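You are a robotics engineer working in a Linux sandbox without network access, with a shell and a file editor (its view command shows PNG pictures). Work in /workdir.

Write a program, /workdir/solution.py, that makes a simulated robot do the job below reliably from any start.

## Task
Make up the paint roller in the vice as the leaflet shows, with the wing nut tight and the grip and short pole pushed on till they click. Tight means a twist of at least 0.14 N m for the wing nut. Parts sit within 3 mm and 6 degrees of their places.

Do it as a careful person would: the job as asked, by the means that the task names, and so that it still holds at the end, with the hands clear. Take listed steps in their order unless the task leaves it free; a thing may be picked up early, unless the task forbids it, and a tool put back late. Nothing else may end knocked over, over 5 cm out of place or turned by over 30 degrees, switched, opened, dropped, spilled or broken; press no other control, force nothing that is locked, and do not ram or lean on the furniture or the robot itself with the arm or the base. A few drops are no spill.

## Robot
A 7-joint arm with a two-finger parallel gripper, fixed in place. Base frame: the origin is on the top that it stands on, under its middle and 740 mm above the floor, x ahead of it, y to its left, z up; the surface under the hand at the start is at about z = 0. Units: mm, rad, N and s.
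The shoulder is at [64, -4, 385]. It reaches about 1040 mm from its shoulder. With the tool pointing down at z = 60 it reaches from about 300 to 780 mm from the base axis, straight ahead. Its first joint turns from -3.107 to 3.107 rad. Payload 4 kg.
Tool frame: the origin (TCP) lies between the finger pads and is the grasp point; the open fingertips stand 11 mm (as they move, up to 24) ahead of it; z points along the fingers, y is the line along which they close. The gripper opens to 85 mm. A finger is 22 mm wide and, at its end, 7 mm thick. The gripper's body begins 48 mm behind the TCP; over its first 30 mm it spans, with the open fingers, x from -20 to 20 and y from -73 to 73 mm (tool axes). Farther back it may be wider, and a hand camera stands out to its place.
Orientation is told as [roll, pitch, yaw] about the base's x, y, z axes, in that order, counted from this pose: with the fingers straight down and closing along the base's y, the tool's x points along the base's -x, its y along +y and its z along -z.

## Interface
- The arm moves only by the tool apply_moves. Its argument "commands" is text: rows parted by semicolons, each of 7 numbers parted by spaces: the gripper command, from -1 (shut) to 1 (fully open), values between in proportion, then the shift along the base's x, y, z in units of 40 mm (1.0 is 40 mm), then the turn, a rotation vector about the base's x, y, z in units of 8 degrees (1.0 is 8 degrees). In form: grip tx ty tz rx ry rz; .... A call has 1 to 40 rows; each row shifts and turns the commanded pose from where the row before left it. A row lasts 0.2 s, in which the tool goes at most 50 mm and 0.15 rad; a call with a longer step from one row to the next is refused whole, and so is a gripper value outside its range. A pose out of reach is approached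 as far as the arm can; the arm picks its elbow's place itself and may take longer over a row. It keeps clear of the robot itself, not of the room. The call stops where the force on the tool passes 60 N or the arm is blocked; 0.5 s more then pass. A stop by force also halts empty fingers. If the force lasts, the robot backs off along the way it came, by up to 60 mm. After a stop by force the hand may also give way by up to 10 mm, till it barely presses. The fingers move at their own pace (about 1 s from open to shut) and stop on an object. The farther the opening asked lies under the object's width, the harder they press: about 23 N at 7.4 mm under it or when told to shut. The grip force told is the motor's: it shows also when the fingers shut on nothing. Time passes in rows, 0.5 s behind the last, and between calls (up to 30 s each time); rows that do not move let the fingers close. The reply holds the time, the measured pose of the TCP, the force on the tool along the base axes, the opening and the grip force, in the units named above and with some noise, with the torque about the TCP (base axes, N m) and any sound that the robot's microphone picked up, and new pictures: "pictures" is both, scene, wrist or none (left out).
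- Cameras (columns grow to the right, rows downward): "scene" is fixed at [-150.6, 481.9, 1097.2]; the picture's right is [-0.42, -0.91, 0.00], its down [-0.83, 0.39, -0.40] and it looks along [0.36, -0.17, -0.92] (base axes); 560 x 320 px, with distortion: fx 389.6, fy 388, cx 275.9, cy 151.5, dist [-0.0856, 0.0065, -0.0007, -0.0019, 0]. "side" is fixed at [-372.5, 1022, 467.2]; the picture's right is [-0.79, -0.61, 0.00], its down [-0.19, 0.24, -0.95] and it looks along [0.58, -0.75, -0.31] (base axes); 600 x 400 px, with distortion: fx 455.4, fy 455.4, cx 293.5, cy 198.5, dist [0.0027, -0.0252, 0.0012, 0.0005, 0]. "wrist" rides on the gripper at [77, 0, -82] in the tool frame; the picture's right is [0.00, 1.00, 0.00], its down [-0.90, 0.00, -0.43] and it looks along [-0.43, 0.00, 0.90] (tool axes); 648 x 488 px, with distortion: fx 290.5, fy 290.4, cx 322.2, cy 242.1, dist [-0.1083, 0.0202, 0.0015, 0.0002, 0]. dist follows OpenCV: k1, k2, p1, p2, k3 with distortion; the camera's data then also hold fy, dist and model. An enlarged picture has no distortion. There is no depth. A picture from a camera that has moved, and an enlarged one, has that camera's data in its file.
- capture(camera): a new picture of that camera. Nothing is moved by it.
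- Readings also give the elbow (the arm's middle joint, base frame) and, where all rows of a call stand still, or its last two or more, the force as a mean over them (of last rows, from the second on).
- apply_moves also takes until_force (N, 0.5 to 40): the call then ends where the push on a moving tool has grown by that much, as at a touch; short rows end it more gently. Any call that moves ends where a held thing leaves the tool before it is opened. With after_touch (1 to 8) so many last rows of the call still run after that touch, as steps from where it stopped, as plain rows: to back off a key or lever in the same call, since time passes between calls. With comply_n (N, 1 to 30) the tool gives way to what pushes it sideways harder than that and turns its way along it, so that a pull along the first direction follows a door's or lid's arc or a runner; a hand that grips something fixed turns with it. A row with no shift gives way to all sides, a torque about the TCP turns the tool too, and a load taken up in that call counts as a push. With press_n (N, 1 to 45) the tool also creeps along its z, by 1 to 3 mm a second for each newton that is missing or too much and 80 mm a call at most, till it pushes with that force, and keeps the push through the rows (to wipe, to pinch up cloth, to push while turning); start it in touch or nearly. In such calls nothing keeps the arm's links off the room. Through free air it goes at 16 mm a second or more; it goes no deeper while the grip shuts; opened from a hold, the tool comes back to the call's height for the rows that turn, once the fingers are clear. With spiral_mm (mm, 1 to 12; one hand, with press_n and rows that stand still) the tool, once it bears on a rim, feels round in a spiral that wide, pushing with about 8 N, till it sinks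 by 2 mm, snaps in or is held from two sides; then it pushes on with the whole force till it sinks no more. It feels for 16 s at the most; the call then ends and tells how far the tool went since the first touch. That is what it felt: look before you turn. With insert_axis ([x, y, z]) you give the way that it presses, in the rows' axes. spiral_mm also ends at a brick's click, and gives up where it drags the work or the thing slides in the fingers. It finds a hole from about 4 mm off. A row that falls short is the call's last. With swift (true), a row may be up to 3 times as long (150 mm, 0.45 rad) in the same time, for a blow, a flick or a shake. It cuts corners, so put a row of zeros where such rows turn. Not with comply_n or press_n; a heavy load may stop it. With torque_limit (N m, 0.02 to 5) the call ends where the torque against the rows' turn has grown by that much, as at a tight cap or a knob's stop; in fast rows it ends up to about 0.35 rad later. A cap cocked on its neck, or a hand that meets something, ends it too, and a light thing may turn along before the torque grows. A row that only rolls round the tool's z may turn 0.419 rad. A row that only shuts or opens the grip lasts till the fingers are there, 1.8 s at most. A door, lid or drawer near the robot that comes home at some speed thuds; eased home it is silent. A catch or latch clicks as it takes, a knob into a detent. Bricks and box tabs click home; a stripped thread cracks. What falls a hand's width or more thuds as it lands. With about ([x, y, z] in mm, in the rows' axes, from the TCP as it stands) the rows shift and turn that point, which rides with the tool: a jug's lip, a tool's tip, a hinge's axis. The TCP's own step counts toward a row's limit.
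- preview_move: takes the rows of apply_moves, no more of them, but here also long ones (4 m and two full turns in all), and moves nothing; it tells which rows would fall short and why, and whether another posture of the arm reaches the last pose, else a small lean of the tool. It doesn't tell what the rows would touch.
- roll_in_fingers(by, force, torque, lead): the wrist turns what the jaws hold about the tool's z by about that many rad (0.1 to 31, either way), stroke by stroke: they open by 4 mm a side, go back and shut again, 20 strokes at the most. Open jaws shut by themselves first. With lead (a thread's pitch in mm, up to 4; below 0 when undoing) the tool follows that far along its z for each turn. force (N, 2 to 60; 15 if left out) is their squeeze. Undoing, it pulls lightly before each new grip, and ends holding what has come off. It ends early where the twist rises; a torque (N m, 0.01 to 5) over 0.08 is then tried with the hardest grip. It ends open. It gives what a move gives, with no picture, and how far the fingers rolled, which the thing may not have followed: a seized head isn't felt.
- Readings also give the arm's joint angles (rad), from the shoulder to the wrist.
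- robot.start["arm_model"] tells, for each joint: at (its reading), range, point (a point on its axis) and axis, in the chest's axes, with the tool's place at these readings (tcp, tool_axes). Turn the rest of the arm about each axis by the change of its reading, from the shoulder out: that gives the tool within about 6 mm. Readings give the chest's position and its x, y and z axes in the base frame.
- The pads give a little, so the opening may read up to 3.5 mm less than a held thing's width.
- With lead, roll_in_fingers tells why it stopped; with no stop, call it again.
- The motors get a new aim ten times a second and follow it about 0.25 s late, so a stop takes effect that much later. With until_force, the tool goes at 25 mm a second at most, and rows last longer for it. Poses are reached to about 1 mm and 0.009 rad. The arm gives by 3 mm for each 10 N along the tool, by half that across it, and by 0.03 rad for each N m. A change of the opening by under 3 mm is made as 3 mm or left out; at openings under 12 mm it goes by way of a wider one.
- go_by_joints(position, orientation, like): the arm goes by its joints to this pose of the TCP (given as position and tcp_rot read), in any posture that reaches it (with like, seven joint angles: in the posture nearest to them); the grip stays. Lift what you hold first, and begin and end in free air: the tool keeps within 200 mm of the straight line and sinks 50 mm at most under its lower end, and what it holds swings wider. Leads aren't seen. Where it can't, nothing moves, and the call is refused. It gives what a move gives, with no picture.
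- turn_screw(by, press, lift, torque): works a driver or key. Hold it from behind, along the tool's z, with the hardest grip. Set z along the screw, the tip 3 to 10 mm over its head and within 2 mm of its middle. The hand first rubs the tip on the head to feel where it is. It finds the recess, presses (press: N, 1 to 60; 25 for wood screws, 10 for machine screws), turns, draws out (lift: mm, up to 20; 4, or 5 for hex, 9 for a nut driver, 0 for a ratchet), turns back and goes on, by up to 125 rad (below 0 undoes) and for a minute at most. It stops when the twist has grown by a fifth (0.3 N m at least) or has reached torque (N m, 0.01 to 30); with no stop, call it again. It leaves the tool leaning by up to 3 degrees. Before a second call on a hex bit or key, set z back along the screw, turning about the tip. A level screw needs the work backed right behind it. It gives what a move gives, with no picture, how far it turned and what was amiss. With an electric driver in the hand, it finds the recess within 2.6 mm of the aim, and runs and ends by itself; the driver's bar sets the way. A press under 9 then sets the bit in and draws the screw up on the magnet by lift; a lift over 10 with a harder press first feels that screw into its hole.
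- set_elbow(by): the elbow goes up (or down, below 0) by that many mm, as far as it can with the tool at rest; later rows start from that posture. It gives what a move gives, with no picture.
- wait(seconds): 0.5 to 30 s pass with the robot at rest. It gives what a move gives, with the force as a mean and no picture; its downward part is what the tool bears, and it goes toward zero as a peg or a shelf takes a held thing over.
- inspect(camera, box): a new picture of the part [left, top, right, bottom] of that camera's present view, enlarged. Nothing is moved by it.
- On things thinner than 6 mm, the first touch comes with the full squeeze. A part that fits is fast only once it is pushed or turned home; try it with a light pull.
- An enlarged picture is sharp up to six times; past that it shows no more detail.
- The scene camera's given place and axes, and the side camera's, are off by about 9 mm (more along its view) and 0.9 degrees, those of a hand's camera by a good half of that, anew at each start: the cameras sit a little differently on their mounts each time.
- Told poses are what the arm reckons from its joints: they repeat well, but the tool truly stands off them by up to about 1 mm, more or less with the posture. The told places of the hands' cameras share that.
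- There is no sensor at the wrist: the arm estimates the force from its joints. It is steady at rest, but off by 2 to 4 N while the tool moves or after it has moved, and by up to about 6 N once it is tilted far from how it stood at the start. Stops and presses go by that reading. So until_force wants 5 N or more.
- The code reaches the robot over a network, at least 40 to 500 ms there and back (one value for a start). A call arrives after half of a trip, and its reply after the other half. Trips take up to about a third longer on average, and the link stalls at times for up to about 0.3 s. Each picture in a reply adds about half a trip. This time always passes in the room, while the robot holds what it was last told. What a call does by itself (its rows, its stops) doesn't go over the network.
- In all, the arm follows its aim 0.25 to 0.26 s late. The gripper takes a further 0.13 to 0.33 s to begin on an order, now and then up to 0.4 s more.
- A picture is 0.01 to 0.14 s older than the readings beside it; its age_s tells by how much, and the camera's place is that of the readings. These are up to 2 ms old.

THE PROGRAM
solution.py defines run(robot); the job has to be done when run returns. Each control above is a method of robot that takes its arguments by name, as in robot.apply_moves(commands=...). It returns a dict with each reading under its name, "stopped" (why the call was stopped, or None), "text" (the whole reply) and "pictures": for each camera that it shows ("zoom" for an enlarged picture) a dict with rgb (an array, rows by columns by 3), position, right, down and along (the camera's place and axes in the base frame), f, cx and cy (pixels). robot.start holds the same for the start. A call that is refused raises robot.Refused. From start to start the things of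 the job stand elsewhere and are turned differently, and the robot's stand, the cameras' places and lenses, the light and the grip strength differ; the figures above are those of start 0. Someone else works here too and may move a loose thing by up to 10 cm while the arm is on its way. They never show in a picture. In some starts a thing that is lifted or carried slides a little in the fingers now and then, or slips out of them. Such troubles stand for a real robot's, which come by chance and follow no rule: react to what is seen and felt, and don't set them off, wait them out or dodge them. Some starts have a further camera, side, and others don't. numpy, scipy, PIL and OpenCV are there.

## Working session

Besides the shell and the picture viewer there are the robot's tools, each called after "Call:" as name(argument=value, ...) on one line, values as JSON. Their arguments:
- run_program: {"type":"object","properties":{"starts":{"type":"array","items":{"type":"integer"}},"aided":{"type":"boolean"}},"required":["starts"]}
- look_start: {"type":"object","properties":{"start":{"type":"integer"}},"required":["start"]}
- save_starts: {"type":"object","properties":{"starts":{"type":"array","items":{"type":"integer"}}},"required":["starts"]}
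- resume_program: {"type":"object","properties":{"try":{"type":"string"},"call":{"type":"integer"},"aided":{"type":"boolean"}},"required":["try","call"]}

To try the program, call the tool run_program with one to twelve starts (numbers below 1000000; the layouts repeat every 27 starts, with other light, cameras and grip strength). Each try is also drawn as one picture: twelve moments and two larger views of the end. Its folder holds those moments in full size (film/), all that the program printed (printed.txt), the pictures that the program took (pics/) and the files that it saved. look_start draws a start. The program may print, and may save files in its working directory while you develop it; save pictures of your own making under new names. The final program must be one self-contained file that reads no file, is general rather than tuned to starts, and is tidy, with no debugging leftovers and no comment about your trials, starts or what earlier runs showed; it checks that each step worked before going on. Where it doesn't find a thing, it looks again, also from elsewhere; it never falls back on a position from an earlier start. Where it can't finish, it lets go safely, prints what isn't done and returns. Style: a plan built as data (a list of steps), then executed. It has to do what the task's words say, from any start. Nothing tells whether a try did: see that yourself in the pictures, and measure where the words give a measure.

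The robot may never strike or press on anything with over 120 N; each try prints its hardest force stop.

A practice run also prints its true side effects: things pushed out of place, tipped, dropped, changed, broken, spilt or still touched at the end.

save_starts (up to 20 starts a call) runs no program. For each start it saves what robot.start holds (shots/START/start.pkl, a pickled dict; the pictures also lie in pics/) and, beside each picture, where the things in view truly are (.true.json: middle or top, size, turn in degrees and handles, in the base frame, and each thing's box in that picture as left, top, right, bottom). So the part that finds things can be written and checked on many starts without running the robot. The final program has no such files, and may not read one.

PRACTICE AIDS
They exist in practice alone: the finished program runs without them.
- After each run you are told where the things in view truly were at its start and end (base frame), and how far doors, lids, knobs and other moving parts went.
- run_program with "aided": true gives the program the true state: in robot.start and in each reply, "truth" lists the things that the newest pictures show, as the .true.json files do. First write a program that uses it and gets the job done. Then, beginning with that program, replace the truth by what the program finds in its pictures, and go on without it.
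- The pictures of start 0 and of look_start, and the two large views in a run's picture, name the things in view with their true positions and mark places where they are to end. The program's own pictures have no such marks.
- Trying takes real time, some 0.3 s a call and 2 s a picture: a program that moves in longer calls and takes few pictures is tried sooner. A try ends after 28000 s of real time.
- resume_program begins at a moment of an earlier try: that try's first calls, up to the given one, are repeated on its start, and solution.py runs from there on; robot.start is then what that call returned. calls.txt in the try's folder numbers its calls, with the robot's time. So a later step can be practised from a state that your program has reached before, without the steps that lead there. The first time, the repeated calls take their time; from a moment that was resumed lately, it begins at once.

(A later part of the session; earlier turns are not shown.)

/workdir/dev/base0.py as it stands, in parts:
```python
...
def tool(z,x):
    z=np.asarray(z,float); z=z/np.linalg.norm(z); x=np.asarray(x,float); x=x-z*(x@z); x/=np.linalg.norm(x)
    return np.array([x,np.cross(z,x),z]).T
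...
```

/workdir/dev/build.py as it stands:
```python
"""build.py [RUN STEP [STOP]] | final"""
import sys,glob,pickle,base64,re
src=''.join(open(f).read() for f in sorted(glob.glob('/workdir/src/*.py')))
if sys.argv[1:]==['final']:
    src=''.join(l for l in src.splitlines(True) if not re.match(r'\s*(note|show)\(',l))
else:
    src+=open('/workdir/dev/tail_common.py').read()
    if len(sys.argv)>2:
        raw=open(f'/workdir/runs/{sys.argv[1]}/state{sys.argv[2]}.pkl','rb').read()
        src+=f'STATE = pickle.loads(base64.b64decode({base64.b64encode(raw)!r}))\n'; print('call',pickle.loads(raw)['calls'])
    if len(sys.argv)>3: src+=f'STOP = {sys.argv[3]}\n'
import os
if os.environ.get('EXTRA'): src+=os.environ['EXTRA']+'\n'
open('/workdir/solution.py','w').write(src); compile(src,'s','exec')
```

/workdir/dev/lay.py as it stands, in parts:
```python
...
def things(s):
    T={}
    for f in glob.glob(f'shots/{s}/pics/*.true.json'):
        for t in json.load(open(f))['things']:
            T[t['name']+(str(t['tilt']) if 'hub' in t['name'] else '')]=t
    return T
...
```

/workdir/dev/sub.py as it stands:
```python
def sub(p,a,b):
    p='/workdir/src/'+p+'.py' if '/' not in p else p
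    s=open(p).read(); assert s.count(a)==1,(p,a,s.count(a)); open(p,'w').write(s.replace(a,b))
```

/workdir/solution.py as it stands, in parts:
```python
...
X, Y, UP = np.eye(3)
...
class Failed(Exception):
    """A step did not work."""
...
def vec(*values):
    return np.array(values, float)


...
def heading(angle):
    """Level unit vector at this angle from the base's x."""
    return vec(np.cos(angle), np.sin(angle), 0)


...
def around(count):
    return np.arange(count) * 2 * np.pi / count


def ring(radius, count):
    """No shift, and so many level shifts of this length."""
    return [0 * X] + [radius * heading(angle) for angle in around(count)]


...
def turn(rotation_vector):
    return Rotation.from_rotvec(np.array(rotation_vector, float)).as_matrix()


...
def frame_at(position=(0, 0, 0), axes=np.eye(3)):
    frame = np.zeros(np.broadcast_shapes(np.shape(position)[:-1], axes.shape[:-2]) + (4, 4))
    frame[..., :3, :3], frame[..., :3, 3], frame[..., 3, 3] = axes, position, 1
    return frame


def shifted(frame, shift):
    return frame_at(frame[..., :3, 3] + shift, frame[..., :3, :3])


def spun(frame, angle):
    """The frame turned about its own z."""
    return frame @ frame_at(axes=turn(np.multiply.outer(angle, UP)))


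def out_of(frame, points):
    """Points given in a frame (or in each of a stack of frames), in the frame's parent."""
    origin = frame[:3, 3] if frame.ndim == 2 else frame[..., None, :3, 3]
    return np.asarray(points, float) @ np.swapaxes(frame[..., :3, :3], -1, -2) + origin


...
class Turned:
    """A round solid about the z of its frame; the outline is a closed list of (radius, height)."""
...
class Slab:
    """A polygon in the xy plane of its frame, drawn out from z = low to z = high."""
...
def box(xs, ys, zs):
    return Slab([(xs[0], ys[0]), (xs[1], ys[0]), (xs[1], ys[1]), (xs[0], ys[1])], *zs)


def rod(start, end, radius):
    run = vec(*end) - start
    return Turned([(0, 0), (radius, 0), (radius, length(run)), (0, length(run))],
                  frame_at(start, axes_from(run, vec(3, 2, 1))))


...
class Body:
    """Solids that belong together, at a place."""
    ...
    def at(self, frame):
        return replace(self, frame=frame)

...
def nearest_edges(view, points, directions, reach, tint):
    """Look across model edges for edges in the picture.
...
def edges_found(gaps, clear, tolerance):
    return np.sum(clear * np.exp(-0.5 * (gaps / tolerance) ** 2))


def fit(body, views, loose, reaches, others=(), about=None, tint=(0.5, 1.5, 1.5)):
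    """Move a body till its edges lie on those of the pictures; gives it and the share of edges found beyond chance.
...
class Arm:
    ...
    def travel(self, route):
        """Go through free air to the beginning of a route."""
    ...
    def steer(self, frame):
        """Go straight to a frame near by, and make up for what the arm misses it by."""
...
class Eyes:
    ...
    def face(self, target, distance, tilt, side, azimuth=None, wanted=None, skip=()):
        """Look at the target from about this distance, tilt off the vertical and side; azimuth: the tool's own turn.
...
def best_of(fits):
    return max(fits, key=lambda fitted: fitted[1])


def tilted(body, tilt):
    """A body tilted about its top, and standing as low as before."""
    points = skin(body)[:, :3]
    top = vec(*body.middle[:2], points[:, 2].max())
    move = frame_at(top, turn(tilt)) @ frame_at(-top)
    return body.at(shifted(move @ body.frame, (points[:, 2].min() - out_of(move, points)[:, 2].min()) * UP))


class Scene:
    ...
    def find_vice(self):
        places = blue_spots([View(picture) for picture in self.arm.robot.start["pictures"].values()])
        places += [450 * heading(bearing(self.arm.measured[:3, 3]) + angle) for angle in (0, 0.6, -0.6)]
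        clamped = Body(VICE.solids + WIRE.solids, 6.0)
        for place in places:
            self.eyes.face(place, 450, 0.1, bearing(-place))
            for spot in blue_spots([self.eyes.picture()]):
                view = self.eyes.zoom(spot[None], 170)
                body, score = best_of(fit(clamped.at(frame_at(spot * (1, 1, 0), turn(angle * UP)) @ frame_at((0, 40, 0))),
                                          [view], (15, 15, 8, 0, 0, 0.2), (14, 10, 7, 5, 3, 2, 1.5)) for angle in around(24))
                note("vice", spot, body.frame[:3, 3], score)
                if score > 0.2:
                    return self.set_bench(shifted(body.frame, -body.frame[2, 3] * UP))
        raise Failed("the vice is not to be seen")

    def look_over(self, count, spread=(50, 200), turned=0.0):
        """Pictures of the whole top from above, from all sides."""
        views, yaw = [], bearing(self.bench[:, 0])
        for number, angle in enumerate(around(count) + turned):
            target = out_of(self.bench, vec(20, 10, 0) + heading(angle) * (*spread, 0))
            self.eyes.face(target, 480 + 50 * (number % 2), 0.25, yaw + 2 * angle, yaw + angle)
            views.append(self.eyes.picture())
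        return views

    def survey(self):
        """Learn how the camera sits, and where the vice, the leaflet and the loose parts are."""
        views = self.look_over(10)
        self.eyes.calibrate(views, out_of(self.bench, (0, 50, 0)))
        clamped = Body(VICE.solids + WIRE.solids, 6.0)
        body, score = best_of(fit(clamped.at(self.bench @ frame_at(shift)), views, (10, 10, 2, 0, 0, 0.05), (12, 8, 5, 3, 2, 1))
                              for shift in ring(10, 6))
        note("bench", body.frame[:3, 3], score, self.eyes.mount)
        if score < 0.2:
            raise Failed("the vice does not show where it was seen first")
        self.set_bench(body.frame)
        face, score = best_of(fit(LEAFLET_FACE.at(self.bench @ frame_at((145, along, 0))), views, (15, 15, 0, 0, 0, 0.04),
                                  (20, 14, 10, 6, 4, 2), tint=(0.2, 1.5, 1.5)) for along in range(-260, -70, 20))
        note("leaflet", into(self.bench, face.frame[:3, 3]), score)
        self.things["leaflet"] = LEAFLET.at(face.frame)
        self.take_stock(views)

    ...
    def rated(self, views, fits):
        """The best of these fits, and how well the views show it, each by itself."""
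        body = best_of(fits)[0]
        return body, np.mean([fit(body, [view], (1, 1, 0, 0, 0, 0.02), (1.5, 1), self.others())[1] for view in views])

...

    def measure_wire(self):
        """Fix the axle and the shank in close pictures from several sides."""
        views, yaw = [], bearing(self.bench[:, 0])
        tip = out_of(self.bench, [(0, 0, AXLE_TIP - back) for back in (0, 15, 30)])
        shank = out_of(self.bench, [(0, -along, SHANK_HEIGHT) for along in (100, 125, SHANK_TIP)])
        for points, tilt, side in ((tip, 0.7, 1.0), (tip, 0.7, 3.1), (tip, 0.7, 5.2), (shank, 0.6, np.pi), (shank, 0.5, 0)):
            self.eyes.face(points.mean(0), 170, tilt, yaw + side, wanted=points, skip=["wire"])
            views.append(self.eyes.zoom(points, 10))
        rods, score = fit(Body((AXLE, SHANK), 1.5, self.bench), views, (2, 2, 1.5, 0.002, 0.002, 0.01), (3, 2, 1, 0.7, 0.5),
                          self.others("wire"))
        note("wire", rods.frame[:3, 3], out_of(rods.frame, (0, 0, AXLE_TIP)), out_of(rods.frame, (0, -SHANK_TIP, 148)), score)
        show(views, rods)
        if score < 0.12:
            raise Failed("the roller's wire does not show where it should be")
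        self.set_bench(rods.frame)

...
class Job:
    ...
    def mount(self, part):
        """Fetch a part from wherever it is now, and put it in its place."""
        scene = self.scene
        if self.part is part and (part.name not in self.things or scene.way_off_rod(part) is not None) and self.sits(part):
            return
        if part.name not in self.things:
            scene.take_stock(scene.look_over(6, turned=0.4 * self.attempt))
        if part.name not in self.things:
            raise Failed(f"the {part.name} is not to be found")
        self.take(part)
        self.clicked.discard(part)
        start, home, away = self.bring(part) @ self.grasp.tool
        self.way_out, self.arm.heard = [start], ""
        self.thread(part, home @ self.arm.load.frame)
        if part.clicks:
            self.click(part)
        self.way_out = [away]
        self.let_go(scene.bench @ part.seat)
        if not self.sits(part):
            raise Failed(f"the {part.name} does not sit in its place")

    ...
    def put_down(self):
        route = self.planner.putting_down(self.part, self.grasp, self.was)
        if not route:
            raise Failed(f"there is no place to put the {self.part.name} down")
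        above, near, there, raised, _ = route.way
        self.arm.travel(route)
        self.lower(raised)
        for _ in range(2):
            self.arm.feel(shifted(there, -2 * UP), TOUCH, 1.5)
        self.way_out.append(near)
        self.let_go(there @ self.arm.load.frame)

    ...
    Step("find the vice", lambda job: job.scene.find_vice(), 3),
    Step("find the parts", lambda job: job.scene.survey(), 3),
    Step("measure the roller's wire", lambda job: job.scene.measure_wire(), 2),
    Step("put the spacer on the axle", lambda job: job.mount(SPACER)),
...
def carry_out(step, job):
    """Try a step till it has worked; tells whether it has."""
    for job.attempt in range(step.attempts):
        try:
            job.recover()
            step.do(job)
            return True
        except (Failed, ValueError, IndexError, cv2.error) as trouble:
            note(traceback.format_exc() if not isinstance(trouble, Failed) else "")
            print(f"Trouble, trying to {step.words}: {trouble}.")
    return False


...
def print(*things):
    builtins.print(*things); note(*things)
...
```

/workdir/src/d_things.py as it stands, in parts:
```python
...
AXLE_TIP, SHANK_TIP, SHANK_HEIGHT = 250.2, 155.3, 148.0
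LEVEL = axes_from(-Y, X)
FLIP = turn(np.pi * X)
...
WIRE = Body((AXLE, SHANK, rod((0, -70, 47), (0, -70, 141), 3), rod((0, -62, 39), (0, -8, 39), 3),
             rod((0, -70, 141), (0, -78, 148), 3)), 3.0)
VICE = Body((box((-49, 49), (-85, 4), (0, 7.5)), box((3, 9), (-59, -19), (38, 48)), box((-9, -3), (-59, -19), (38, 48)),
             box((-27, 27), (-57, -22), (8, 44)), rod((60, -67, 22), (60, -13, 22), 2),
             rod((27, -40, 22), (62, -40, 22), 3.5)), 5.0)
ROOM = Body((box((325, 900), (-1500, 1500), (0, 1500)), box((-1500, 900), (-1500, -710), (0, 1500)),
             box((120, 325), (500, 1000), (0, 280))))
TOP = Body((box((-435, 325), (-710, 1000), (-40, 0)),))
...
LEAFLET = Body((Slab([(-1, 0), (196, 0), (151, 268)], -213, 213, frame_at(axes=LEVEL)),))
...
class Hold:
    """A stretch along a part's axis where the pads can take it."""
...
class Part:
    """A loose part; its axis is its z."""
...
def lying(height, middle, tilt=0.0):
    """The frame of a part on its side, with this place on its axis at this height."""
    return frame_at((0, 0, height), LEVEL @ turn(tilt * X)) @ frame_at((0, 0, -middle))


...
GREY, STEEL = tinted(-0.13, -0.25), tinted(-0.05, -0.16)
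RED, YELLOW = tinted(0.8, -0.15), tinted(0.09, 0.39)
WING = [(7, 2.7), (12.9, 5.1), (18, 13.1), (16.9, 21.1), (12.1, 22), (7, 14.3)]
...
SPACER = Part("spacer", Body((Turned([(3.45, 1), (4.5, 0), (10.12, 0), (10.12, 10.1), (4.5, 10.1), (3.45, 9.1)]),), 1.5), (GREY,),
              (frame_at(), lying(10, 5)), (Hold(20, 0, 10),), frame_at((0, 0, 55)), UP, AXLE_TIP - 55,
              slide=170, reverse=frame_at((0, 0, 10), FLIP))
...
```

```bash
cd /workdir; python3 dev/build.py final; python3 -m pyflakes solution.py 2>&1 | head; awk 'length>125 {print FILENAME": "FNR": "length}' solution.py | wc -l; awk 'length>130 {print FNR": "$0}' solution.py; python3 - <<'E'
import ast,re,collections
s=open('/workdir/solution.py').read(); t=ast.parse(s)
words=collections.Counter(re.findall(r'[A-Za-z_]\w*',s))
for n in ast.walk(t):
    if isinstance(n,(ast.FunctionDef,ast.ClassDef)) and words[n.name]<2 and n.name not in('run',): print('unused def',n.name)
    if isinstance(n,ast.FunctionDef):
        st={x.id for x in ast.walk(n) if isinstance(x,ast.Name) and isinstance(x.ctx,ast.Store)}|{a.arg for a in n.args.args}
        ld={x.id for x in ast.walk(n) if isinstance(x,ast.Name) and isinstance(x.ctx,ast.Load)}
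        for v in st-ld-{'_','self'}: print('unused local',n.name,v)
for n in t.body:
    if isinstance(n,ast.Assign):
        for x in ast.walk(n.targets[0]):
            if isinstance(x,ast.Name) and words[x.id]<2: print('unused const',x.id)
attrs=collections.Counter((x.attr,type(x.ctx).__name__) for x in ast.walk(t) if isinstance(x,ast.Attribute))
print([a for a,c in attrs if c=='Store' and (a,'Load') not in attrs])
E
grep -h "\] leaflet" runs/03*/log.txt | awk '{print $NF}' | sort -n | head -3
```

```text
python3.13: No module named pyflakes
12
446:            (frame_at(), lying(7, 11), frame_at((0, 0, 22), FLIP)), (Hold(36, 10.2, 16.2),), frame_at((0, 0, 238)), UP, AXLE_TIP - 238, winged=True)
1755:             swing = frame_at(2 * offset, turn(np.cross(2 * offset, UP) / self.grasp.tool[2, 3])) if part is POLE else frame_at(offset)
unused local edges eye
unused local put_down above
[]
0.47
0.52
0.54
```

```bash
cd /workdir; awk 'length>124 {print FNR": "$0}' solution.py
```

```text
351: LEAFLET_FACE = Body((Slab([(0, -212), (305, -212), (305, 212), (0, 212)], -2, 0, frame_at((0, 0, 1.5), turn(-1.052 * Y))),), 12.0)
419:     rim, bore = ([np.roll(light, shift[:2].round().astype(int), (0, 1)) for shift in ring(cells, 12)[1:]] for cells in (11.5, 6))
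429: SPACER = Part("spacer", Body((Turned([(3.45, 1), (4.5, 0), (10.12, 0), (10.12, 10.1), (4.5, 10.1), (3.45, 9.1)]),), 1.5), (GREY,),
439:               (pale, bored), (frame_at(), lying(27, 75)), (Hold(54, 120, 148), Hold(54, 85, 115, 0.5)), frame_at((0, 0, 73)), UP,
442:                     holds=(Hold(46, 0, 8), Hold(37.5, 9, 22, 0.5)), seat=frame_at((0, 0, 231), FLIP), run=AXLE_TIP - 203, slide=0)
446:            (frame_at(), lying(7, 11), frame_at((0, 0, 22), FLIP)), (Hold(36, 10.2, 16.2),), frame_at((0, 0, 238)), UP, AXLE_TIP - 238, winged=True)
448:                                   (14, 62), (14.6, 80), (14.4, 95), (15.2, 108), (15.9, 122), (15.7, 125), (9, 125), (9, 92),
569:                     chance += edges_found(*nearest_edges(view, points + beside * reach * across, directions, reach, tint)[1:]) / 4
1179:                                           [view], (15, 15, 8, 0, 0, 0.2), (14, 10, 7, 5, 3, 2, 1.5)) for angle in around(24))
1198:         body, score = best_of(fit(clamped.at(self.bench @ frame_at(shift)), views, (10, 10, 2, 0, 0, 0.05), (12, 8, 5, 3, 2, 1))
1239:                 score = best_of(fit(rival, top.views, (5, 5, 0, 0, 0, 0.1), (8, 5, 3), top.fixtures) for rival in rivals[:3])[1]
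1297:         propped = self.rated(views, (fit(tilted(start, tilt), views, (5, 5, 5, 0.2, 0.2, 0.2), (8, 6, 4, 3, 2, 1.2, 1), others)
1357:         body, score = best_of(fit(part.body.at(start), [view], (1, 1, 3, 0.01, 0.01, 0.15), (5, 3, 2, 1.2, 1), others, about)
1546:                 nearings = [(shifted(level, np.arange(-240, 0, 3)[:, None] * way), 5, shift + 4 * way, abs(axes[:, 0] @ way))]
1563:         spots = out_of(self.scene.bench, [(x, y, 0) for x in range(-260, 120, 30) for y in range(-300, 260, 30)]) * (1, 1, 0)
1755:             swing = frame_at(2 * offset, turn(np.cross(2 * offset, UP) / self.grasp.tool[2, 3])) if part is POLE else frame_at(offset)
```

```bash
cd /workdir; cat > /tmp/e6.py <<'E'
exec(open('dev/sub.py').read())
s=open('src/d_things.py').read()
i=s.index('SPACER = Part(')
s=s[:i]+'''SPACER = Part(
    "spacer", Body((Turned([(3.45, 1), (4.5, 0), (10.12, 0), (10.12, 10.1), (4.5, 10.1), (3.45, 9.1)]),), 1.5),
    colours=(GREY,), rests=(frame_at(), lying(10, 5)), holds=(Hold(20, 0, 10),),
    seat=frame_at((0, 0, 55)), out=UP, run=AXLE_TIP - 55, slide=170, reverse=frame_at((0, 0, 10), FLIP))
LOWER_HUB = Part(
    "lower hub", Body((Turned([(3.4, 1), (5, 0), (23, 0), (23, 8), (18.75, 8), (18.75, 21.75), (16.6, 28), (5, 28),
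                               (3.4, 27)]),), 3.0),
    colours=(RED,), rests=(frame_at(), lying(20, 14, 0.32), frame_at((0, 0, 28), FLIP)),
    holds=(Hold(37.5, 9, 22), Hold(46, 0, 8, 0.5)),
    seat=frame_at((0, 0, 65)), out=UP, run=AXLE_TIP - 65, slide=150)
SLEEVE = Part(
    "sleeve", Body((Turned([(19, 0), (20.85, 0), (20.85, 150), (19, 150)]),
                    Turned([(20.85, 0), (25.25, 0), (27.25, 3.5), (27.25, 146.5), (25.25, 150), (20.85, 150)])),
                   4.0, crisp=0.75),
    colours=(pale, bored), rests=(frame_at(), lying(27, 75)), holds=(Hold(54, 120, 148), Hold(54, 85, 115, 0.5)),
    seat=frame_at((0, 0, 73)), out=UP, run=AXLE_TIP - 73, reverse=frame_at((0, 0, 150), FLIP))
UPPER_HUB = replace(
    LOWER_HUB, name="upper hub", rests=LOWER_HUB.rests[::-1], holds=(Hold(46, 0, 8), Hold(37.5, 9, 22, 0.5)),
    seat=frame_at((0, 0, 231), FLIP), run=AXLE_TIP - 203, slide=0)
NUT = Part(
    "wing nut", Body((Turned([(3, 0.9), (3.9, 0), (6.95, 0), (6.95, 16.1), (3.9, 16.1), (3, 15.2)]),
                      Slab(WING, -1.5, 1.5, frame_at(axes=LEVEL)),
                      Slab(vec(-1, 1) * WING, -1.5, 1.5, frame_at(axes=LEVEL))), 1.2),
    colours=(GREY, STEEL), rests=(frame_at(), lying(7, 11), frame_at((0, 0, 22), FLIP)), holds=(Hold(36, 10.2, 16.2),),
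    seat=frame_at((0, 0, 238)), out=UP, run=AXLE_TIP - 238, winged=True)
GRIP = Part(
    "grip", Body((Turned([(4, 0), (9, 0), (12.1, 6), (13.2, 14), (14, 22), (12.9, 30), (11.7, 38), (12.9, 50), (14, 62),
                          (14.6, 80), (14.4, 95), (15.2, 108), (15.9, 122), (15.7, 125), (9, 125), (9, 92), (4, 92)]),), 3.0),
    colours=(GREY,), rests=(lying(14.5, 62, -0.025), lying(30, 62)),
    holds=(Hold(29, 40, 62), Hold(29, 56, 78, 0.3), Hold(29, 80, 102, 2), Hold(28, 12, 32, 3), Hold(31, 104, 124, 3)),
    seat=frame_at((0, -109, SHANK_HEIGHT), LEVEL), out=-Y, run=SHANK_TIP - 109, clicks=True, cradles=(22, 100))
POLE = Part(
    "pole", Body((Turned([(0, 0), (6.5, 0), (8.5, 5), (8.5, 35), (13, 35), (13, 58), (10.2, 65), (9.8, 65), (9.8, 129.2),
                          (12.5, 129.2), (14.3, 133), (14.3, 158.2), (12.4, 162.5), (12.15, 162.5), (12.15, 281.5),
                          (12.3, 281.5), (13.3, 285), (13.5, 350), (10.4, 360), (0, 360)]),), 4.0, crisp=0.85),
    colours=(YELLOW,), mark=Body((rod((0, 0, 163), (0, 0, 282), 12.3),), 4.0), rests=(lying(13.8, 180), lying(30, 180)),
    holds=(Hold(24.6, 169, 191), Hold(24.6, 195, 217, 2), Hold(28, 136, 156, 3), Hold(24.6, 225, 247, 5)),
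    seat=frame_at((0, -198.5, SHANK_HEIGHT), LEVEL), out=-Y, run=35.5, clicks=True, cradles=(98, 252))
PARTS = (SLEEVE, POLE, GRIP, LOWER_HUB, UPPER_HUB, SPACER, NUT)
'''
open('src/d_things.py','w').write(s)
sub('d_things','''(0, 212)], -2, 0, frame_at((0, 0, 1.5), turn(-1.052 * Y))),), 12.0)''','''(0, 212)], -2, 0,
                          frame_at((0, 0, 1.5), turn(-1.052 * Y))),), 12.0)''')
sub('d_things','''for shift in ring(cells, 12)[1:]] for cells in (11.5, 6))''','''for shift in ring(cells, 12)[1:]]
                 for cells in (11.5, 6))''')
sub('d_things','''             box((-27, 27), (-57, -22), (8, 44)), rod((60, -67, 22), (60, -13, 22), 2),
             rod((27, -40, 22), (62, -40, 22), 3.5)), 5.0)
''','''             box((-27, 27), (-57, -22), (8, 44)), rod((60, -67, 22), (60, -13, 22), 2),
             rod((27, -40, 22), (62, -40, 22), 3.5)), 5.0)
VICE_AND_WIRE = Body(VICE.solids + WIRE.solids, 6.0)
''')
sub('e_sight','''                    chance += edges_found(*nearest_edges(view, points + beside * reach * across, directions, reach, tint)[1:]) / 4
''','''                    astray = points + beside * reach * across
                    chance += edges_found(*nearest_edges(view, astray, directions, reach, tint)[1:]) / 4
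''')
sub('i_scene','''        clamped = Body(VICE.solids + WIRE.solids, 6.0)
        for place in places:''','''        for place in places:''')
sub('i_scene','''                body, score = best_of(fit(clamped.at(frame_at(spot * (1, 1, 0), turn(angle * UP)) @ frame_at((0, 40, 0))),
                                          [view], (15, 15, 8, 0, 0, 0.2), (14, 10, 7, 5, 3, 2, 1.5)) for angle in around(24))
''','''                benches = spun(frame_at(spot * (1, 1, 0)), around(24)) @ frame_at((0, 40, 0))
                body, score = best_of(fit(VICE_AND_WIRE.at(bench), [view], (15, 15, 8, 0, 0, 0.2), (14, 10, 7, 5, 3, 2, 1.5))
                                      for bench in benches)
''')
sub('i_scene','''    def survey(self):
        """Learn how the camera sits, and where the vice, the leaflet and the loose parts are."""
        views = self.look_over(10)
''','''    def survey(self, attempt):
        """Learn how the camera sits, and where the vice, the leaflet and the loose parts are."""
        views = self.look_over(10, 0.2 * attempt)
''')
sub('i_scene','''        clamped = Body(VICE.solids + WIRE.solids, 6.0)
        body, score = best_of(fit(clamped.at(self.bench @ frame_at(shift)), views, (10, 10, 2, 0, 0, 0.05), (12, 8, 5, 3, 2, 1))
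                              for shift in ring(10, 6))
''','''        body, score = best_of(fit(VICE_AND_WIRE.at(bench), views, (10, 10, 2, 0, 0, 0.05), (12, 8, 5, 3, 2, 1))
                              for bench in self.bench @ frame_at(ring(10, 6)))
''')
sub('i_scene','''        self.things["leaflet"] = LEAFLET.at(face.frame)
''','''        if score < 0.15:
            raise Failed("the leaflet is not to be seen")
        self.things["leaflet"] = LEAFLET.at(face.frame)
''')
sub('i_scene','''    def look_over(self, count, spread=(50, 200), turned=0.0):''','''    def look_over(self, count, turned):''')
sub('i_scene','''heading(angle) * (*spread, 0))''','''heading(angle) * (50, 200, 0))''')
sub('k_work','''scene.look_over(6, turned=0.4 * self.attempt)''','''scene.look_over(6, 0.4 * self.attempt)''')
sub('i_scene','''                score = best_of(fit(rival, top.views, (5, 5, 0, 0, 0, 0.1), (8, 5, 3), top.fixtures) for rival in rivals[:3])[1]
''','''                score = max(fit(rival, top.views, (5, 5, 0, 0, 0, 0.1), (8, 5, 3), top.fixtures)[1] for rival in rivals[:3])
''')
sub('i_scene','''        propped = self.rated(views, (fit(tilted(start, tilt), views, (5, 5, 5, 0.2, 0.2, 0.2), (8, 6, 4, 3, 2, 1.2, 1), others)
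                                     for start in starts for tilt in ring(min(0.3, 25 / size), 6)))
''','''        starts = [tilted(start, tilt) for start in starts for tilt in ring(min(0.3, 25 / size), 6)]
        propped = self.rated(views, (fit(start, views, (5, 5, 5, 0.2, 0.2, 0.2), (8, 6, 4, 3, 2, 1.2, 1), others)
                                     for start in starts))
''')
sub('i_scene','''        body, score = best_of(fit(part.body.at(start), [view], (1, 1, 3, 0.01, 0.01, 0.15), (5, 3, 2, 1.2, 1), others, about)
                              for start in starts)
''','''        body, score = best_of(fit(part.body.at(start), [view], (1, 1, 3, 0.01, 0.01, 0.15), (5, 3, 2, 1.2, 1), others,
                                  about) for start in starts)
''')
sub('i_scene','''    def measure_wire(self):''','''    def measure_wire(self, attempt):''')
sub('i_scene','''            self.eyes.face(points.mean(0), 170, tilt, yaw + side, wanted=points, skip=["wire"])''','''            self.eyes.face(points.mean(0), 170, tilt, yaw + side + 0.4 * attempt, wanted=points, skip=["wire"])''')
sub('z_plan','job.scene.survey(), 3','job.scene.survey(job.attempt), 3')
sub('z_plan','job.scene.measure_wire(), 2','job.scene.measure_wire(job.attempt), 3')
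sub('z_plan','(Failed, ValueError, IndexError, cv2.error)','(Failed, ValueError, LookupError, cv2.error)')
sub('j_grasp','''                nearings = [(shifted(level, np.arange(-240, 0, 3)[:, None] * way), 5, shift + 4 * way, abs(axes[:, 0] @ way))]
                if rolls and abs(axes[:, 0] @ way) > 0.99:
''','''                edgewise = abs(axes[:, 0] @ way)
                nearings = [(shifted(level, np.arange(-240, 0, 3)[:, None] * way), 5, shift + 4 * way, edgewise)]
                if rolls and edgewise > 0.99:
''')
sub('j_grasp','''        spots = out_of(self.scene.bench, [(x, y, 0) for x in range(-260, 120, 30) for y in range(-300, 260, 30)]) * (1, 1, 0)
''','''        grid = [(x, y, 0) for x in range(-260, 120, 30) for y in range(-300, 260, 30)]
        spots = out_of(self.scene.bench, grid) * (1, 1, 0)
''')
sub('k_work','''            swing = frame_at(2 * offset, turn(np.cross(2 * offset, UP) / self.grasp.tool[2, 3])) if part is POLE else frame_at(offset)
            arm.steer(shifted(home, ahead * out + self.aside) @ swing @ self.grasp.tool)
''','''            nudge = frame_at(offset)
            if part is POLE:
                nudge = frame_at(2 * offset, turn(np.cross(2 * offset, UP) / self.grasp.tool[2, 3]))
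            arm.steer(shifted(home, ahead * out + self.aside) @ nudge @ self.grasp.tool)
''')
sub('k_work','''        above, near, there, raised, _ = route.way
        self.arm.travel(route)''','''        _, near, there, raised, _ = route.way
        self.arm.travel(route)''')
E
python3 /tmp/e6.py; python3 dev/build.py final;  awk 'length>125 {print FNR": "$0}' solution.py; python3 dev/build.py
```

```text
459:                           (14.6, 80), (14.4, 95), (15.2, 108), (15.9, 122), (15.7, 125), (9, 125), (9, 92), (4, 92)]),), 3.0),
```

Call:
run_program(starts=[109,118,117,119,120,121,135,136,138,140,142,144], aided=true)

```text
start 109: the program ran to its end; ended at 2674 s after 1332 calls; force stops 0; side effects: none; picture: runs/037_start109/film.png
truly, at the start (base frame, mm): 
truly, at the end (base frame, mm): spacer bush middle [431.0, 7.0, 60.0], turned 129.0 degrees; fleece sleeve middle [432.0, 8.0, 148.0], turned -71.0 degrees; roller hub middle [431.0, 8.0, 217.0], turned -25.0 degrees; wing nut middle [431.0, 7.0, 243.0], turned 16.0 degrees; roller grip middle [553.0, -115.0, 147.0], turned -143.0 degrees; short click pole middle [700.0, -261.0, 141.0], turned -142.0 degrees
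Trouble, trying to put the upper hub in the sleeve: a move ended early: the held thing left the tool; the commanded pose is now the measured one.
Trouble, trying to put the upper hub in the sleeve: the upper hub cannot be mounted as it is held.
Trouble, trying to put the upper hub in the sleeve: the upper hub does not go onto its rod.
Trouble, trying to put the upper hub in the sleeve: a move ended early: the held thing left the tool; the commanded pose is now the measured one.
Trouble, trying to put the upper hub in the sleeve: the upper hub cannot be mounted as it is held.
Trouble, trying to put the upper hub in the sleeve: the upper hub does not go onto its rod.
Trouble, trying to push the pole in till it clicks: the pole does not sit in its place.
Trouble, trying to push the pole in till it clicks: the pole is not to be found.
The roller is made up.

start 118: the program ran to its end; ended at 1924 s after 757 calls; force stops 0; side effects: none; picture: runs/037_start118/film.png
truly, at the start (base frame, mm): spacer bush middle [479.0, 160.0, 5.0], turned 23.0 degrees; roller hub middle [753.0, 78.0, 14.0], turned 0.0 degrees; fleece sleeve middle [395.0, 289.0, 75.0], turned -70.0 degrees; roller hub middle [636.0, 196.0, 14.0], turned 26.0 degrees; wing nut middle [440.0, 32.0, 7.0], turned 171.0 degrees; roller grip middle [359.0, 75.0, 30.0], turned 138.0 degrees; short click pole middle [397.0, -178.0, 30.0], turned 135.0 degrees
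truly, at the end (base frame, mm): spacer bush middle [573.0, 134.0, 60.0], turned 17.0 degrees; roller hub middle [573.0, 134.0, 79.0], turned -36.0 degrees; fleece sleeve middle [574.0, 134.0, 148.0], turned 135.0 degrees; roller hub middle [573.0, 134.0, 217.0], turned 40.0 degrees; wing nut middle [573.0, 134.0, 243.0], turned 0.0 degrees; roller grip middle [452.0, 13.0, 148.0], turned -45.0 degrees; short click pole middle [306.0, -133.0, 146.0], turned 132.0 degrees; leaflet middle [615.0, -176.0, 133.0], turned -133.0 degrees
truly, parts that move: right window turns from 0 (shut) to 40 (open) degrees: 0 at the start, 0 to 0 on the way, 0 at the end
Trouble, trying to put the wing nut on the axle: the wing nut cannot be mounted as it is held.
Trouble, trying to put the wing nut on the axle: the wing nut lies a little differently now.
Trouble, trying to put the wing nut on the axle: the wing nut is not in the fingers as it was.
Trouble, trying to put the wing nut on the axle: the wing nut is no longer where it was seen.
Trouble, trying to push the grip on till it clicks: a move ended early: the held thing left the tool; the commanded pose is now the measured one.
The roller is made up.

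start 117: the program ran to its end; ended at 1759 s after 720 calls; force stops 0; side effects: none; picture: runs/037_start117/film.png
truly, at the start (base frame, mm): spacer bush middle [440.0, 277.0, 5.0], turned 83.0 degrees; roller hub middle [314.0, 296.0, 14.0], turned -137.0 degrees; fleece sleeve middle [406.0, 98.0, 75.0], turned 160.0 degrees; roller hub middle [249.0, 378.0, 14.0], turned 122.0 degrees; wing nut middle [278.0, 501.0, 7.0], turned 83.0 degrees; roller grip middle [201.0, 8.0, 30.0], turned -177.0 degrees; short click pole middle [406.0, -145.0, 30.0], turned -180.0 degrees; candle tube middle [205.0, 560.0, 21.0], turned 90.0 degrees; candle bulb middle [342.0, 517.0, 32.0], turned 90.0 degrees; candle tube middle [205.0, 620.0, 21.0], turned 90.0 degrees; candle bulb middle [342.0, 573.0, 32.0], turned 90.0 degrees; candle bulb middle [398.0, 517.0, 32.0], turned 90.0 degrees
truly, at the end (base frame, mm): spacer bush middle [310.0, 200.0, 60.0], turned 3.0 degrees; roller hub middle [310.0, 200.0, 79.0], turned 138.0 degrees; fleece sleeve middle [310.0, 200.0, 148.0], turned -37.0 degrees; roller hub middle [310.0, 200.0, 217.0], turned -1.0 degrees; wing nut middle [310.0, 200.0, 243.0], turned -165.0 degrees; roller grip middle [310.0, 29.0, 148.0], turned 0.0 degrees; short click pole middle [310.0, -178.0, 148.0], turned 179.0 degrees
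truly, parts that move: right window turns from 0 (shut) to 40 (open) degrees: 0 at the start, 0 to 0 on the way, 0 at the end
Trouble, trying to put the sleeve on the lower hub: a move ended early: the held thing left the tool; the commanded pose is now the measured one.
Trouble, trying to push the grip on till it clicks: a move ended early: stopped in row 9: the held thing left the tool; the commanded pose is now the measured one.
The roller is made up.

start 119: the program ran to its end; ended at 1247 s after 517 calls; force stops 0; side effects: none; picture: runs/037_start119/film.png
truly, at the start (base frame, mm): 
truly, at the end (base frame, mm): spacer bush middle [310.0, 450.0, 60.0], turned -173.0 degrees; roller hub middle [310.0, 450.0, 79.0], turned 179.0 degrees; fleece sleeve middle [311.0, 451.0, 148.0], turned 52.0 degrees; roller hub middle [310.0, 451.0, 217.0], turned 131.0 degrees; wing nut middle [310.0, 450.0, 243.0], turned -165.0 degrees; roller grip middle [310.0, 279.0, 148.0], turned 179.0 degrees; short click pole middle [310.0, 72.0, 147.0], turned 178.0 degrees; leaflet middle [546.0, 321.0, 133.0], turned -87.0 degrees
The roller is made up.

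start 120: the program ran to its end; ended at 2263 s after 808 calls; force stops 0; side effects: none; picture: runs/037_start120/film.png
truly, at the start (base frame, mm): 
truly, at the end (base frame, mm): spacer bush middle [260.0, 401.0, 60.0], turned 114.0 degrees; roller hub middle [260.0, 401.0, 79.0], turned -140.0 degrees; fleece sleeve middle [260.0, 401.0, 148.0], turned -169.0 degrees; roller hub middle [260.0, 401.0, 217.0], turned 117.0 degrees; wing nut middle [260.0, 400.0, 243.0], turned -164.0 degrees; roller grip middle [260.0, 229.0, 148.0], turned -180.0 degrees; short click pole middle [260.0, 22.0, 148.0], turned 180.0 degrees
Trouble, trying to put the lower hub on the axle: the lower hub is no longer where it was seen.
Trouble, trying to put the lower hub on the axle: a move ended early: the held thing left the tool; the commanded pose is now the measured one.
Trouble, trying to push the grip on till it clicks: a move ended early: the held thing left the tool; the commanded pose is now the measured one.
The roller is made up.

start 121: the program ran to its end; ended at 1319 s after 554 calls; force stops 0; side effects: none; picture: runs/037_start121/film.png
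truly, at the start (base frame, mm): spacer bush middle [228.0, 439.0, 5.0], turned -32.0 degrees; roller hub middle [212.0, 367.0, 14.0], turned -63.0 degrees; fleece sleeve middle [432.0, 640.0, 75.0], turned 63.0 degrees; roller hub middle [271.0, 593.0, 14.0], turned 130.0 degrees; wing nut middle [339.0, 525.0, 7.0], turned -80.0 degrees; roller grip middle [201.0, 208.0, 30.0], turned -177.0 degrees; short click pole middle [406.0, 55.0, 30.0], turned -180.0 degrees
truly, at the end (base frame, mm): spacer bush middle [310.0, 400.0, 60.0], turned 96.0 degrees; roller hub middle [310.0, 401.0, 79.0], turned -28.0 degrees; fleece sleeve middle [309.0, 401.0, 148.0], turned -32.0 degrees; roller hub middle [310.0, 401.0, 217.0], turned 15.0 degrees; wing nut middle [310.0, 400.0, 243.0], turned -166.0 degrees; roller grip middle [310.0, 229.0, 148.0], turned 0.0 degrees; short click pole middle [310.0, 22.0, 148.0], turned 179.0 degrees
truly, parts that move: right window turns from 0 (shut) to 40 (open) degrees: 0 at the start, 0 to 0 on the way, 0 at the end
The roller is made up.

start 135: the program ran to its end; ended at 1829 s after 756 calls; force stops 0; side effects: none; picture: runs/037_start135/film.png
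truly, at the start (base frame, mm): spacer bush middle [139.0, 374.0, 5.0], turned 126.0 degrees; roller hub middle [117.0, 487.0, 14.0], turned 20.0 degrees; fleece sleeve middle [263.0, 502.0, 75.0], turned 23.0 degrees; roller hub middle [146.0, 638.0, 14.0], turned 127.0 degrees; wing nut middle [358.0, 379.0, 7.0], turned -168.0 degrees; roller grip middle [151.0, 258.0, 30.0], turned -177.0 degrees; short click pole middle [356.0, 105.0, 30.0], turned -180.0 degrees
truly, at the end (base frame, mm): spacer bush middle [260.0, 451.0, 60.0], turned 99.0 degrees; roller hub middle [260.0, 451.0, 79.0], turned -124.0 degrees; fleece sleeve middle [261.0, 450.0, 148.0], turned -116.0 degrees; roller hub middle [260.0, 450.0, 217.0], turned 4.0 degrees; wing nut middle [260.0, 450.0, 243.0], turned -165.0 degrees; roller grip middle [260.0, 279.0, 148.0], turned 179.0 degrees; short click pole middle [260.0, 72.0, 148.0], turned 180.0 degrees
truly, parts that move: right window turns from 0 (shut) to 40 (open) degrees: 0 at the start, 0 to 0 on the way, 0 at the end
Trouble, trying to put the spacer on the axle: a move ended early: the held thing left the tool; the commanded pose is now the measured one.
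Trouble, trying to put the lower hub on the axle: a move ended early: the held thing left the tool; the commanded pose is now the measured one.
The roller is made up.

start 136: the program ran to its end; ended at 1307 s after 546 calls; force stops 0; side effects: none; picture: runs/037_start136/film.png
truly, at the start (base frame, mm): 
truly, at the end (base frame, mm): spacer bush middle [432.0, 7.0, 60.0], turned -172.0 degrees; roller hub middle [432.0, 7.0, 79.0], turned -113.0 degrees; fleece sleeve middle [432.0, 7.0, 148.0], turned -7.0 degrees; roller hub middle [432.0, 7.0, 217.0], turned -155.0 degrees; wing nut middle [431.0, 7.0, 243.0], turned 30.0 degrees; roller grip middle [552.0, -114.0, 148.0], turned -136.0 degrees; short click pole middle [699.0, -260.0, 148.0], turned -136.0 degrees
The roller is made up.

start 138: the program ran to its end; ended at 1526 s after 611 calls; force stops 0; side effects: none; picture: runs/037_start138/film.png
truly, at the start (base frame, mm): spacer bush middle [172.0, 530.0, 5.0], turned -102.0 degrees; roller hub middle [170.0, 655.0, 14.0], turned 159.0 degrees; fleece sleeve middle [376.0, 538.0, 75.0], turned 19.0 degrees; roller hub middle [388.0, 710.0, 14.0], turned 94.0 degrees; wing nut middle [379.0, 381.0, 7.0], turned -11.0 degrees; roller grip middle [201.0, 308.0, 30.0], turned -177.0 degrees; short click pole middle [406.0, 155.0, 30.0], turned 180.0 degrees; leaflet middle [549.0, 339.0, 133.0], turned -91.0 degrees
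truly, at the end (base frame, mm): spacer bush middle [310.0, 501.0, 60.0], turned 122.0 degrees; roller hub middle [310.0, 501.0, 79.0], turned 24.0 degrees; fleece sleeve middle [310.0, 501.0, 148.0], turned -136.0 degrees; roller hub middle [310.0, 501.0, 217.0], turned 102.0 degrees; wing nut middle [310.0, 500.0, 243.0], turned -150.0 degrees; roller grip middle [310.0, 329.0, 148.0], turned 179.0 degrees; short click pole middle [310.0, 122.0, 147.0], turned 177.0 degrees; leaflet middle [549.0, 339.0, 133.0], turned -91.0 degrees
truly, parts that move: right window turns from 0 (shut) to 40 (open) degrees: 0 at the start, 0 to 0 on the way, 0 at the end
Trouble, trying to put the upper hub in the sleeve: the fingers did not shut on the upper hub.
The roller is made up.

start 140: the program ran to its end; ended at 1359 s after 556 calls; force stops 0; side effects: none; picture: runs/037_start140/film.png
truly, at the start (base frame, mm): spacer bush middle [351.0, 547.0, 5.0], turned 132.0 degrees; roller hub middle [399.0, 479.0, 14.0], turned -67.0 degrees; fleece sleeve middle [226.0, 458.0, 75.0], turned -96.0 degrees; roller hub middle [298.0, 628.0, 14.0], turned 73.0 degrees; wing nut middle [298.0, 519.0, 7.0], turned -88.0 degrees; roller grip middle [201.0, 208.0, 30.0], turned -177.0 degrees; short click pole middle [406.0, 55.0, 30.0], turned -180.0 degrees
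truly, at the end (base frame, mm): spacer bush middle [310.0, 401.0, 60.0], turned -155.0 degrees; roller hub middle [310.0, 401.0, 79.0], turned 154.0 degrees; fleece sleeve middle [311.0, 401.0, 148.0], turned 35.0 degrees; roller hub middle [310.0, 401.0, 217.0], turned -169.0 degrees; wing nut middle [310.0, 400.0, 243.0], turned -151.0 degrees; roller grip middle [310.0, 229.0, 148.0], turned 0.0 degrees; short click pole middle [310.0, 22.0, 148.0], turned 179.0 degrees
The roller is made up.

start 142: the program ran to its end; ended at 1305 s after 527 calls; force stops 0; side effects: none; picture: runs/037_start142/film.png
truly, at the start (base frame, mm): spacer bush middle [185.0, 374.0, 5.0], turned 160.0 degrees; roller hub middle [504.0, 634.0, 14.0], turned 91.0 degrees; fleece sleeve middle [406.0, 405.0, 75.0], turned 97.0 degrees; roller hub middle [403.0, 555.0, 14.0], turned 116.0 degrees; wing nut middle [304.0, 621.0, 7.0], turned 126.0 degrees; roller grip middle [201.0, 208.0, 30.0], turned -177.0 degrees; short click pole middle [406.0, 55.0, 30.0], turned -180.0 degrees
truly, at the end (base frame, mm): spacer bush middle [310.0, 400.0, 60.0], turned -176.0 degrees; roller hub middle [310.0, 401.0, 79.0], turned -3.0 degrees; fleece sleeve middle [310.0, 401.0, 148.0], turned -13.0 degrees; roller hub middle [310.0, 401.0, 217.0], turned -15.0 degrees; wing nut middle [310.0, 400.0, 243.0], turned -150.0 degrees; roller grip middle [310.0, 229.0, 148.0], turned 0.0 degrees; short click pole middle [310.0, 22.0, 148.0], turned 179.0 degrees
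The roller is made up.

start 144: the program ran to its end; ended at 1966 s after 883 calls; force stops 0; side effects: none; picture: runs/037_start144/film.png
truly, at the start (base frame, mm): spacer bush middle [440.0, 277.0, 5.0], turned 83.0 degrees; roller hub middle [314.0, 296.0, 14.0], turned -137.0 degrees; fleece sleeve middle [406.0, 98.0, 75.0], turned 160.0 degrees; roller hub middle [249.0, 378.0, 14.0], turned 122.0 degrees; wing nut middle [279.0, 501.0, 7.0], turned 83.0 degrees; roller grip middle [201.0, 8.0, 30.0], turned -177.0 degrees; short click pole middle [406.0, -145.0, 30.0], turned 180.0 degrees; candle bulb middle [342.0, 517.0, 32.0], turned 90.0 degrees; candle bulb middle [398.0, 517.0, 32.0], turned 90.0 degrees; candle bulb middle [342.0, 573.0, 32.0], turned 90.0 degrees; candle tube middle [205.0, 560.0, 21.0], turned 90.0 degrees; candle bulb middle [398.0, 573.0, 32.0], turned 90.0 degrees
truly, at the end (base frame, mm): spacer bush middle [310.0, 200.0, 60.0], turned 139.0 degrees; roller hub middle [310.0, 201.0, 79.0], turned -82.0 degrees; fleece sleeve middle [311.0, 200.0, 148.0], turned 36.0 degrees; roller hub middle [311.0, 200.0, 217.0], turned 140.0 degrees; wing nut middle [310.0, 200.0, 243.0], turned -165.0 degrees; roller grip middle [310.0, 29.0, 148.0], turned 0.0 degrees; short click pole middle [310.0, -178.0, 148.0], turned 179.0 degrees
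truly, parts that move: right window turns from 0 (shut) to 40 (open) degrees: 0 at the start, 0 to 0 on the way, 0 at the end
Trouble, trying to put the upper hub in the sleeve: a move ended early: the held thing left the tool; the commanded pose is now the measured one.
Trouble, trying to put the upper hub in the sleeve: the upper hub cannot be mounted as it is held.
Trouble, trying to put the upper hub in the sleeve: the upper hub does not go onto its rod.
The roller is made up.
```

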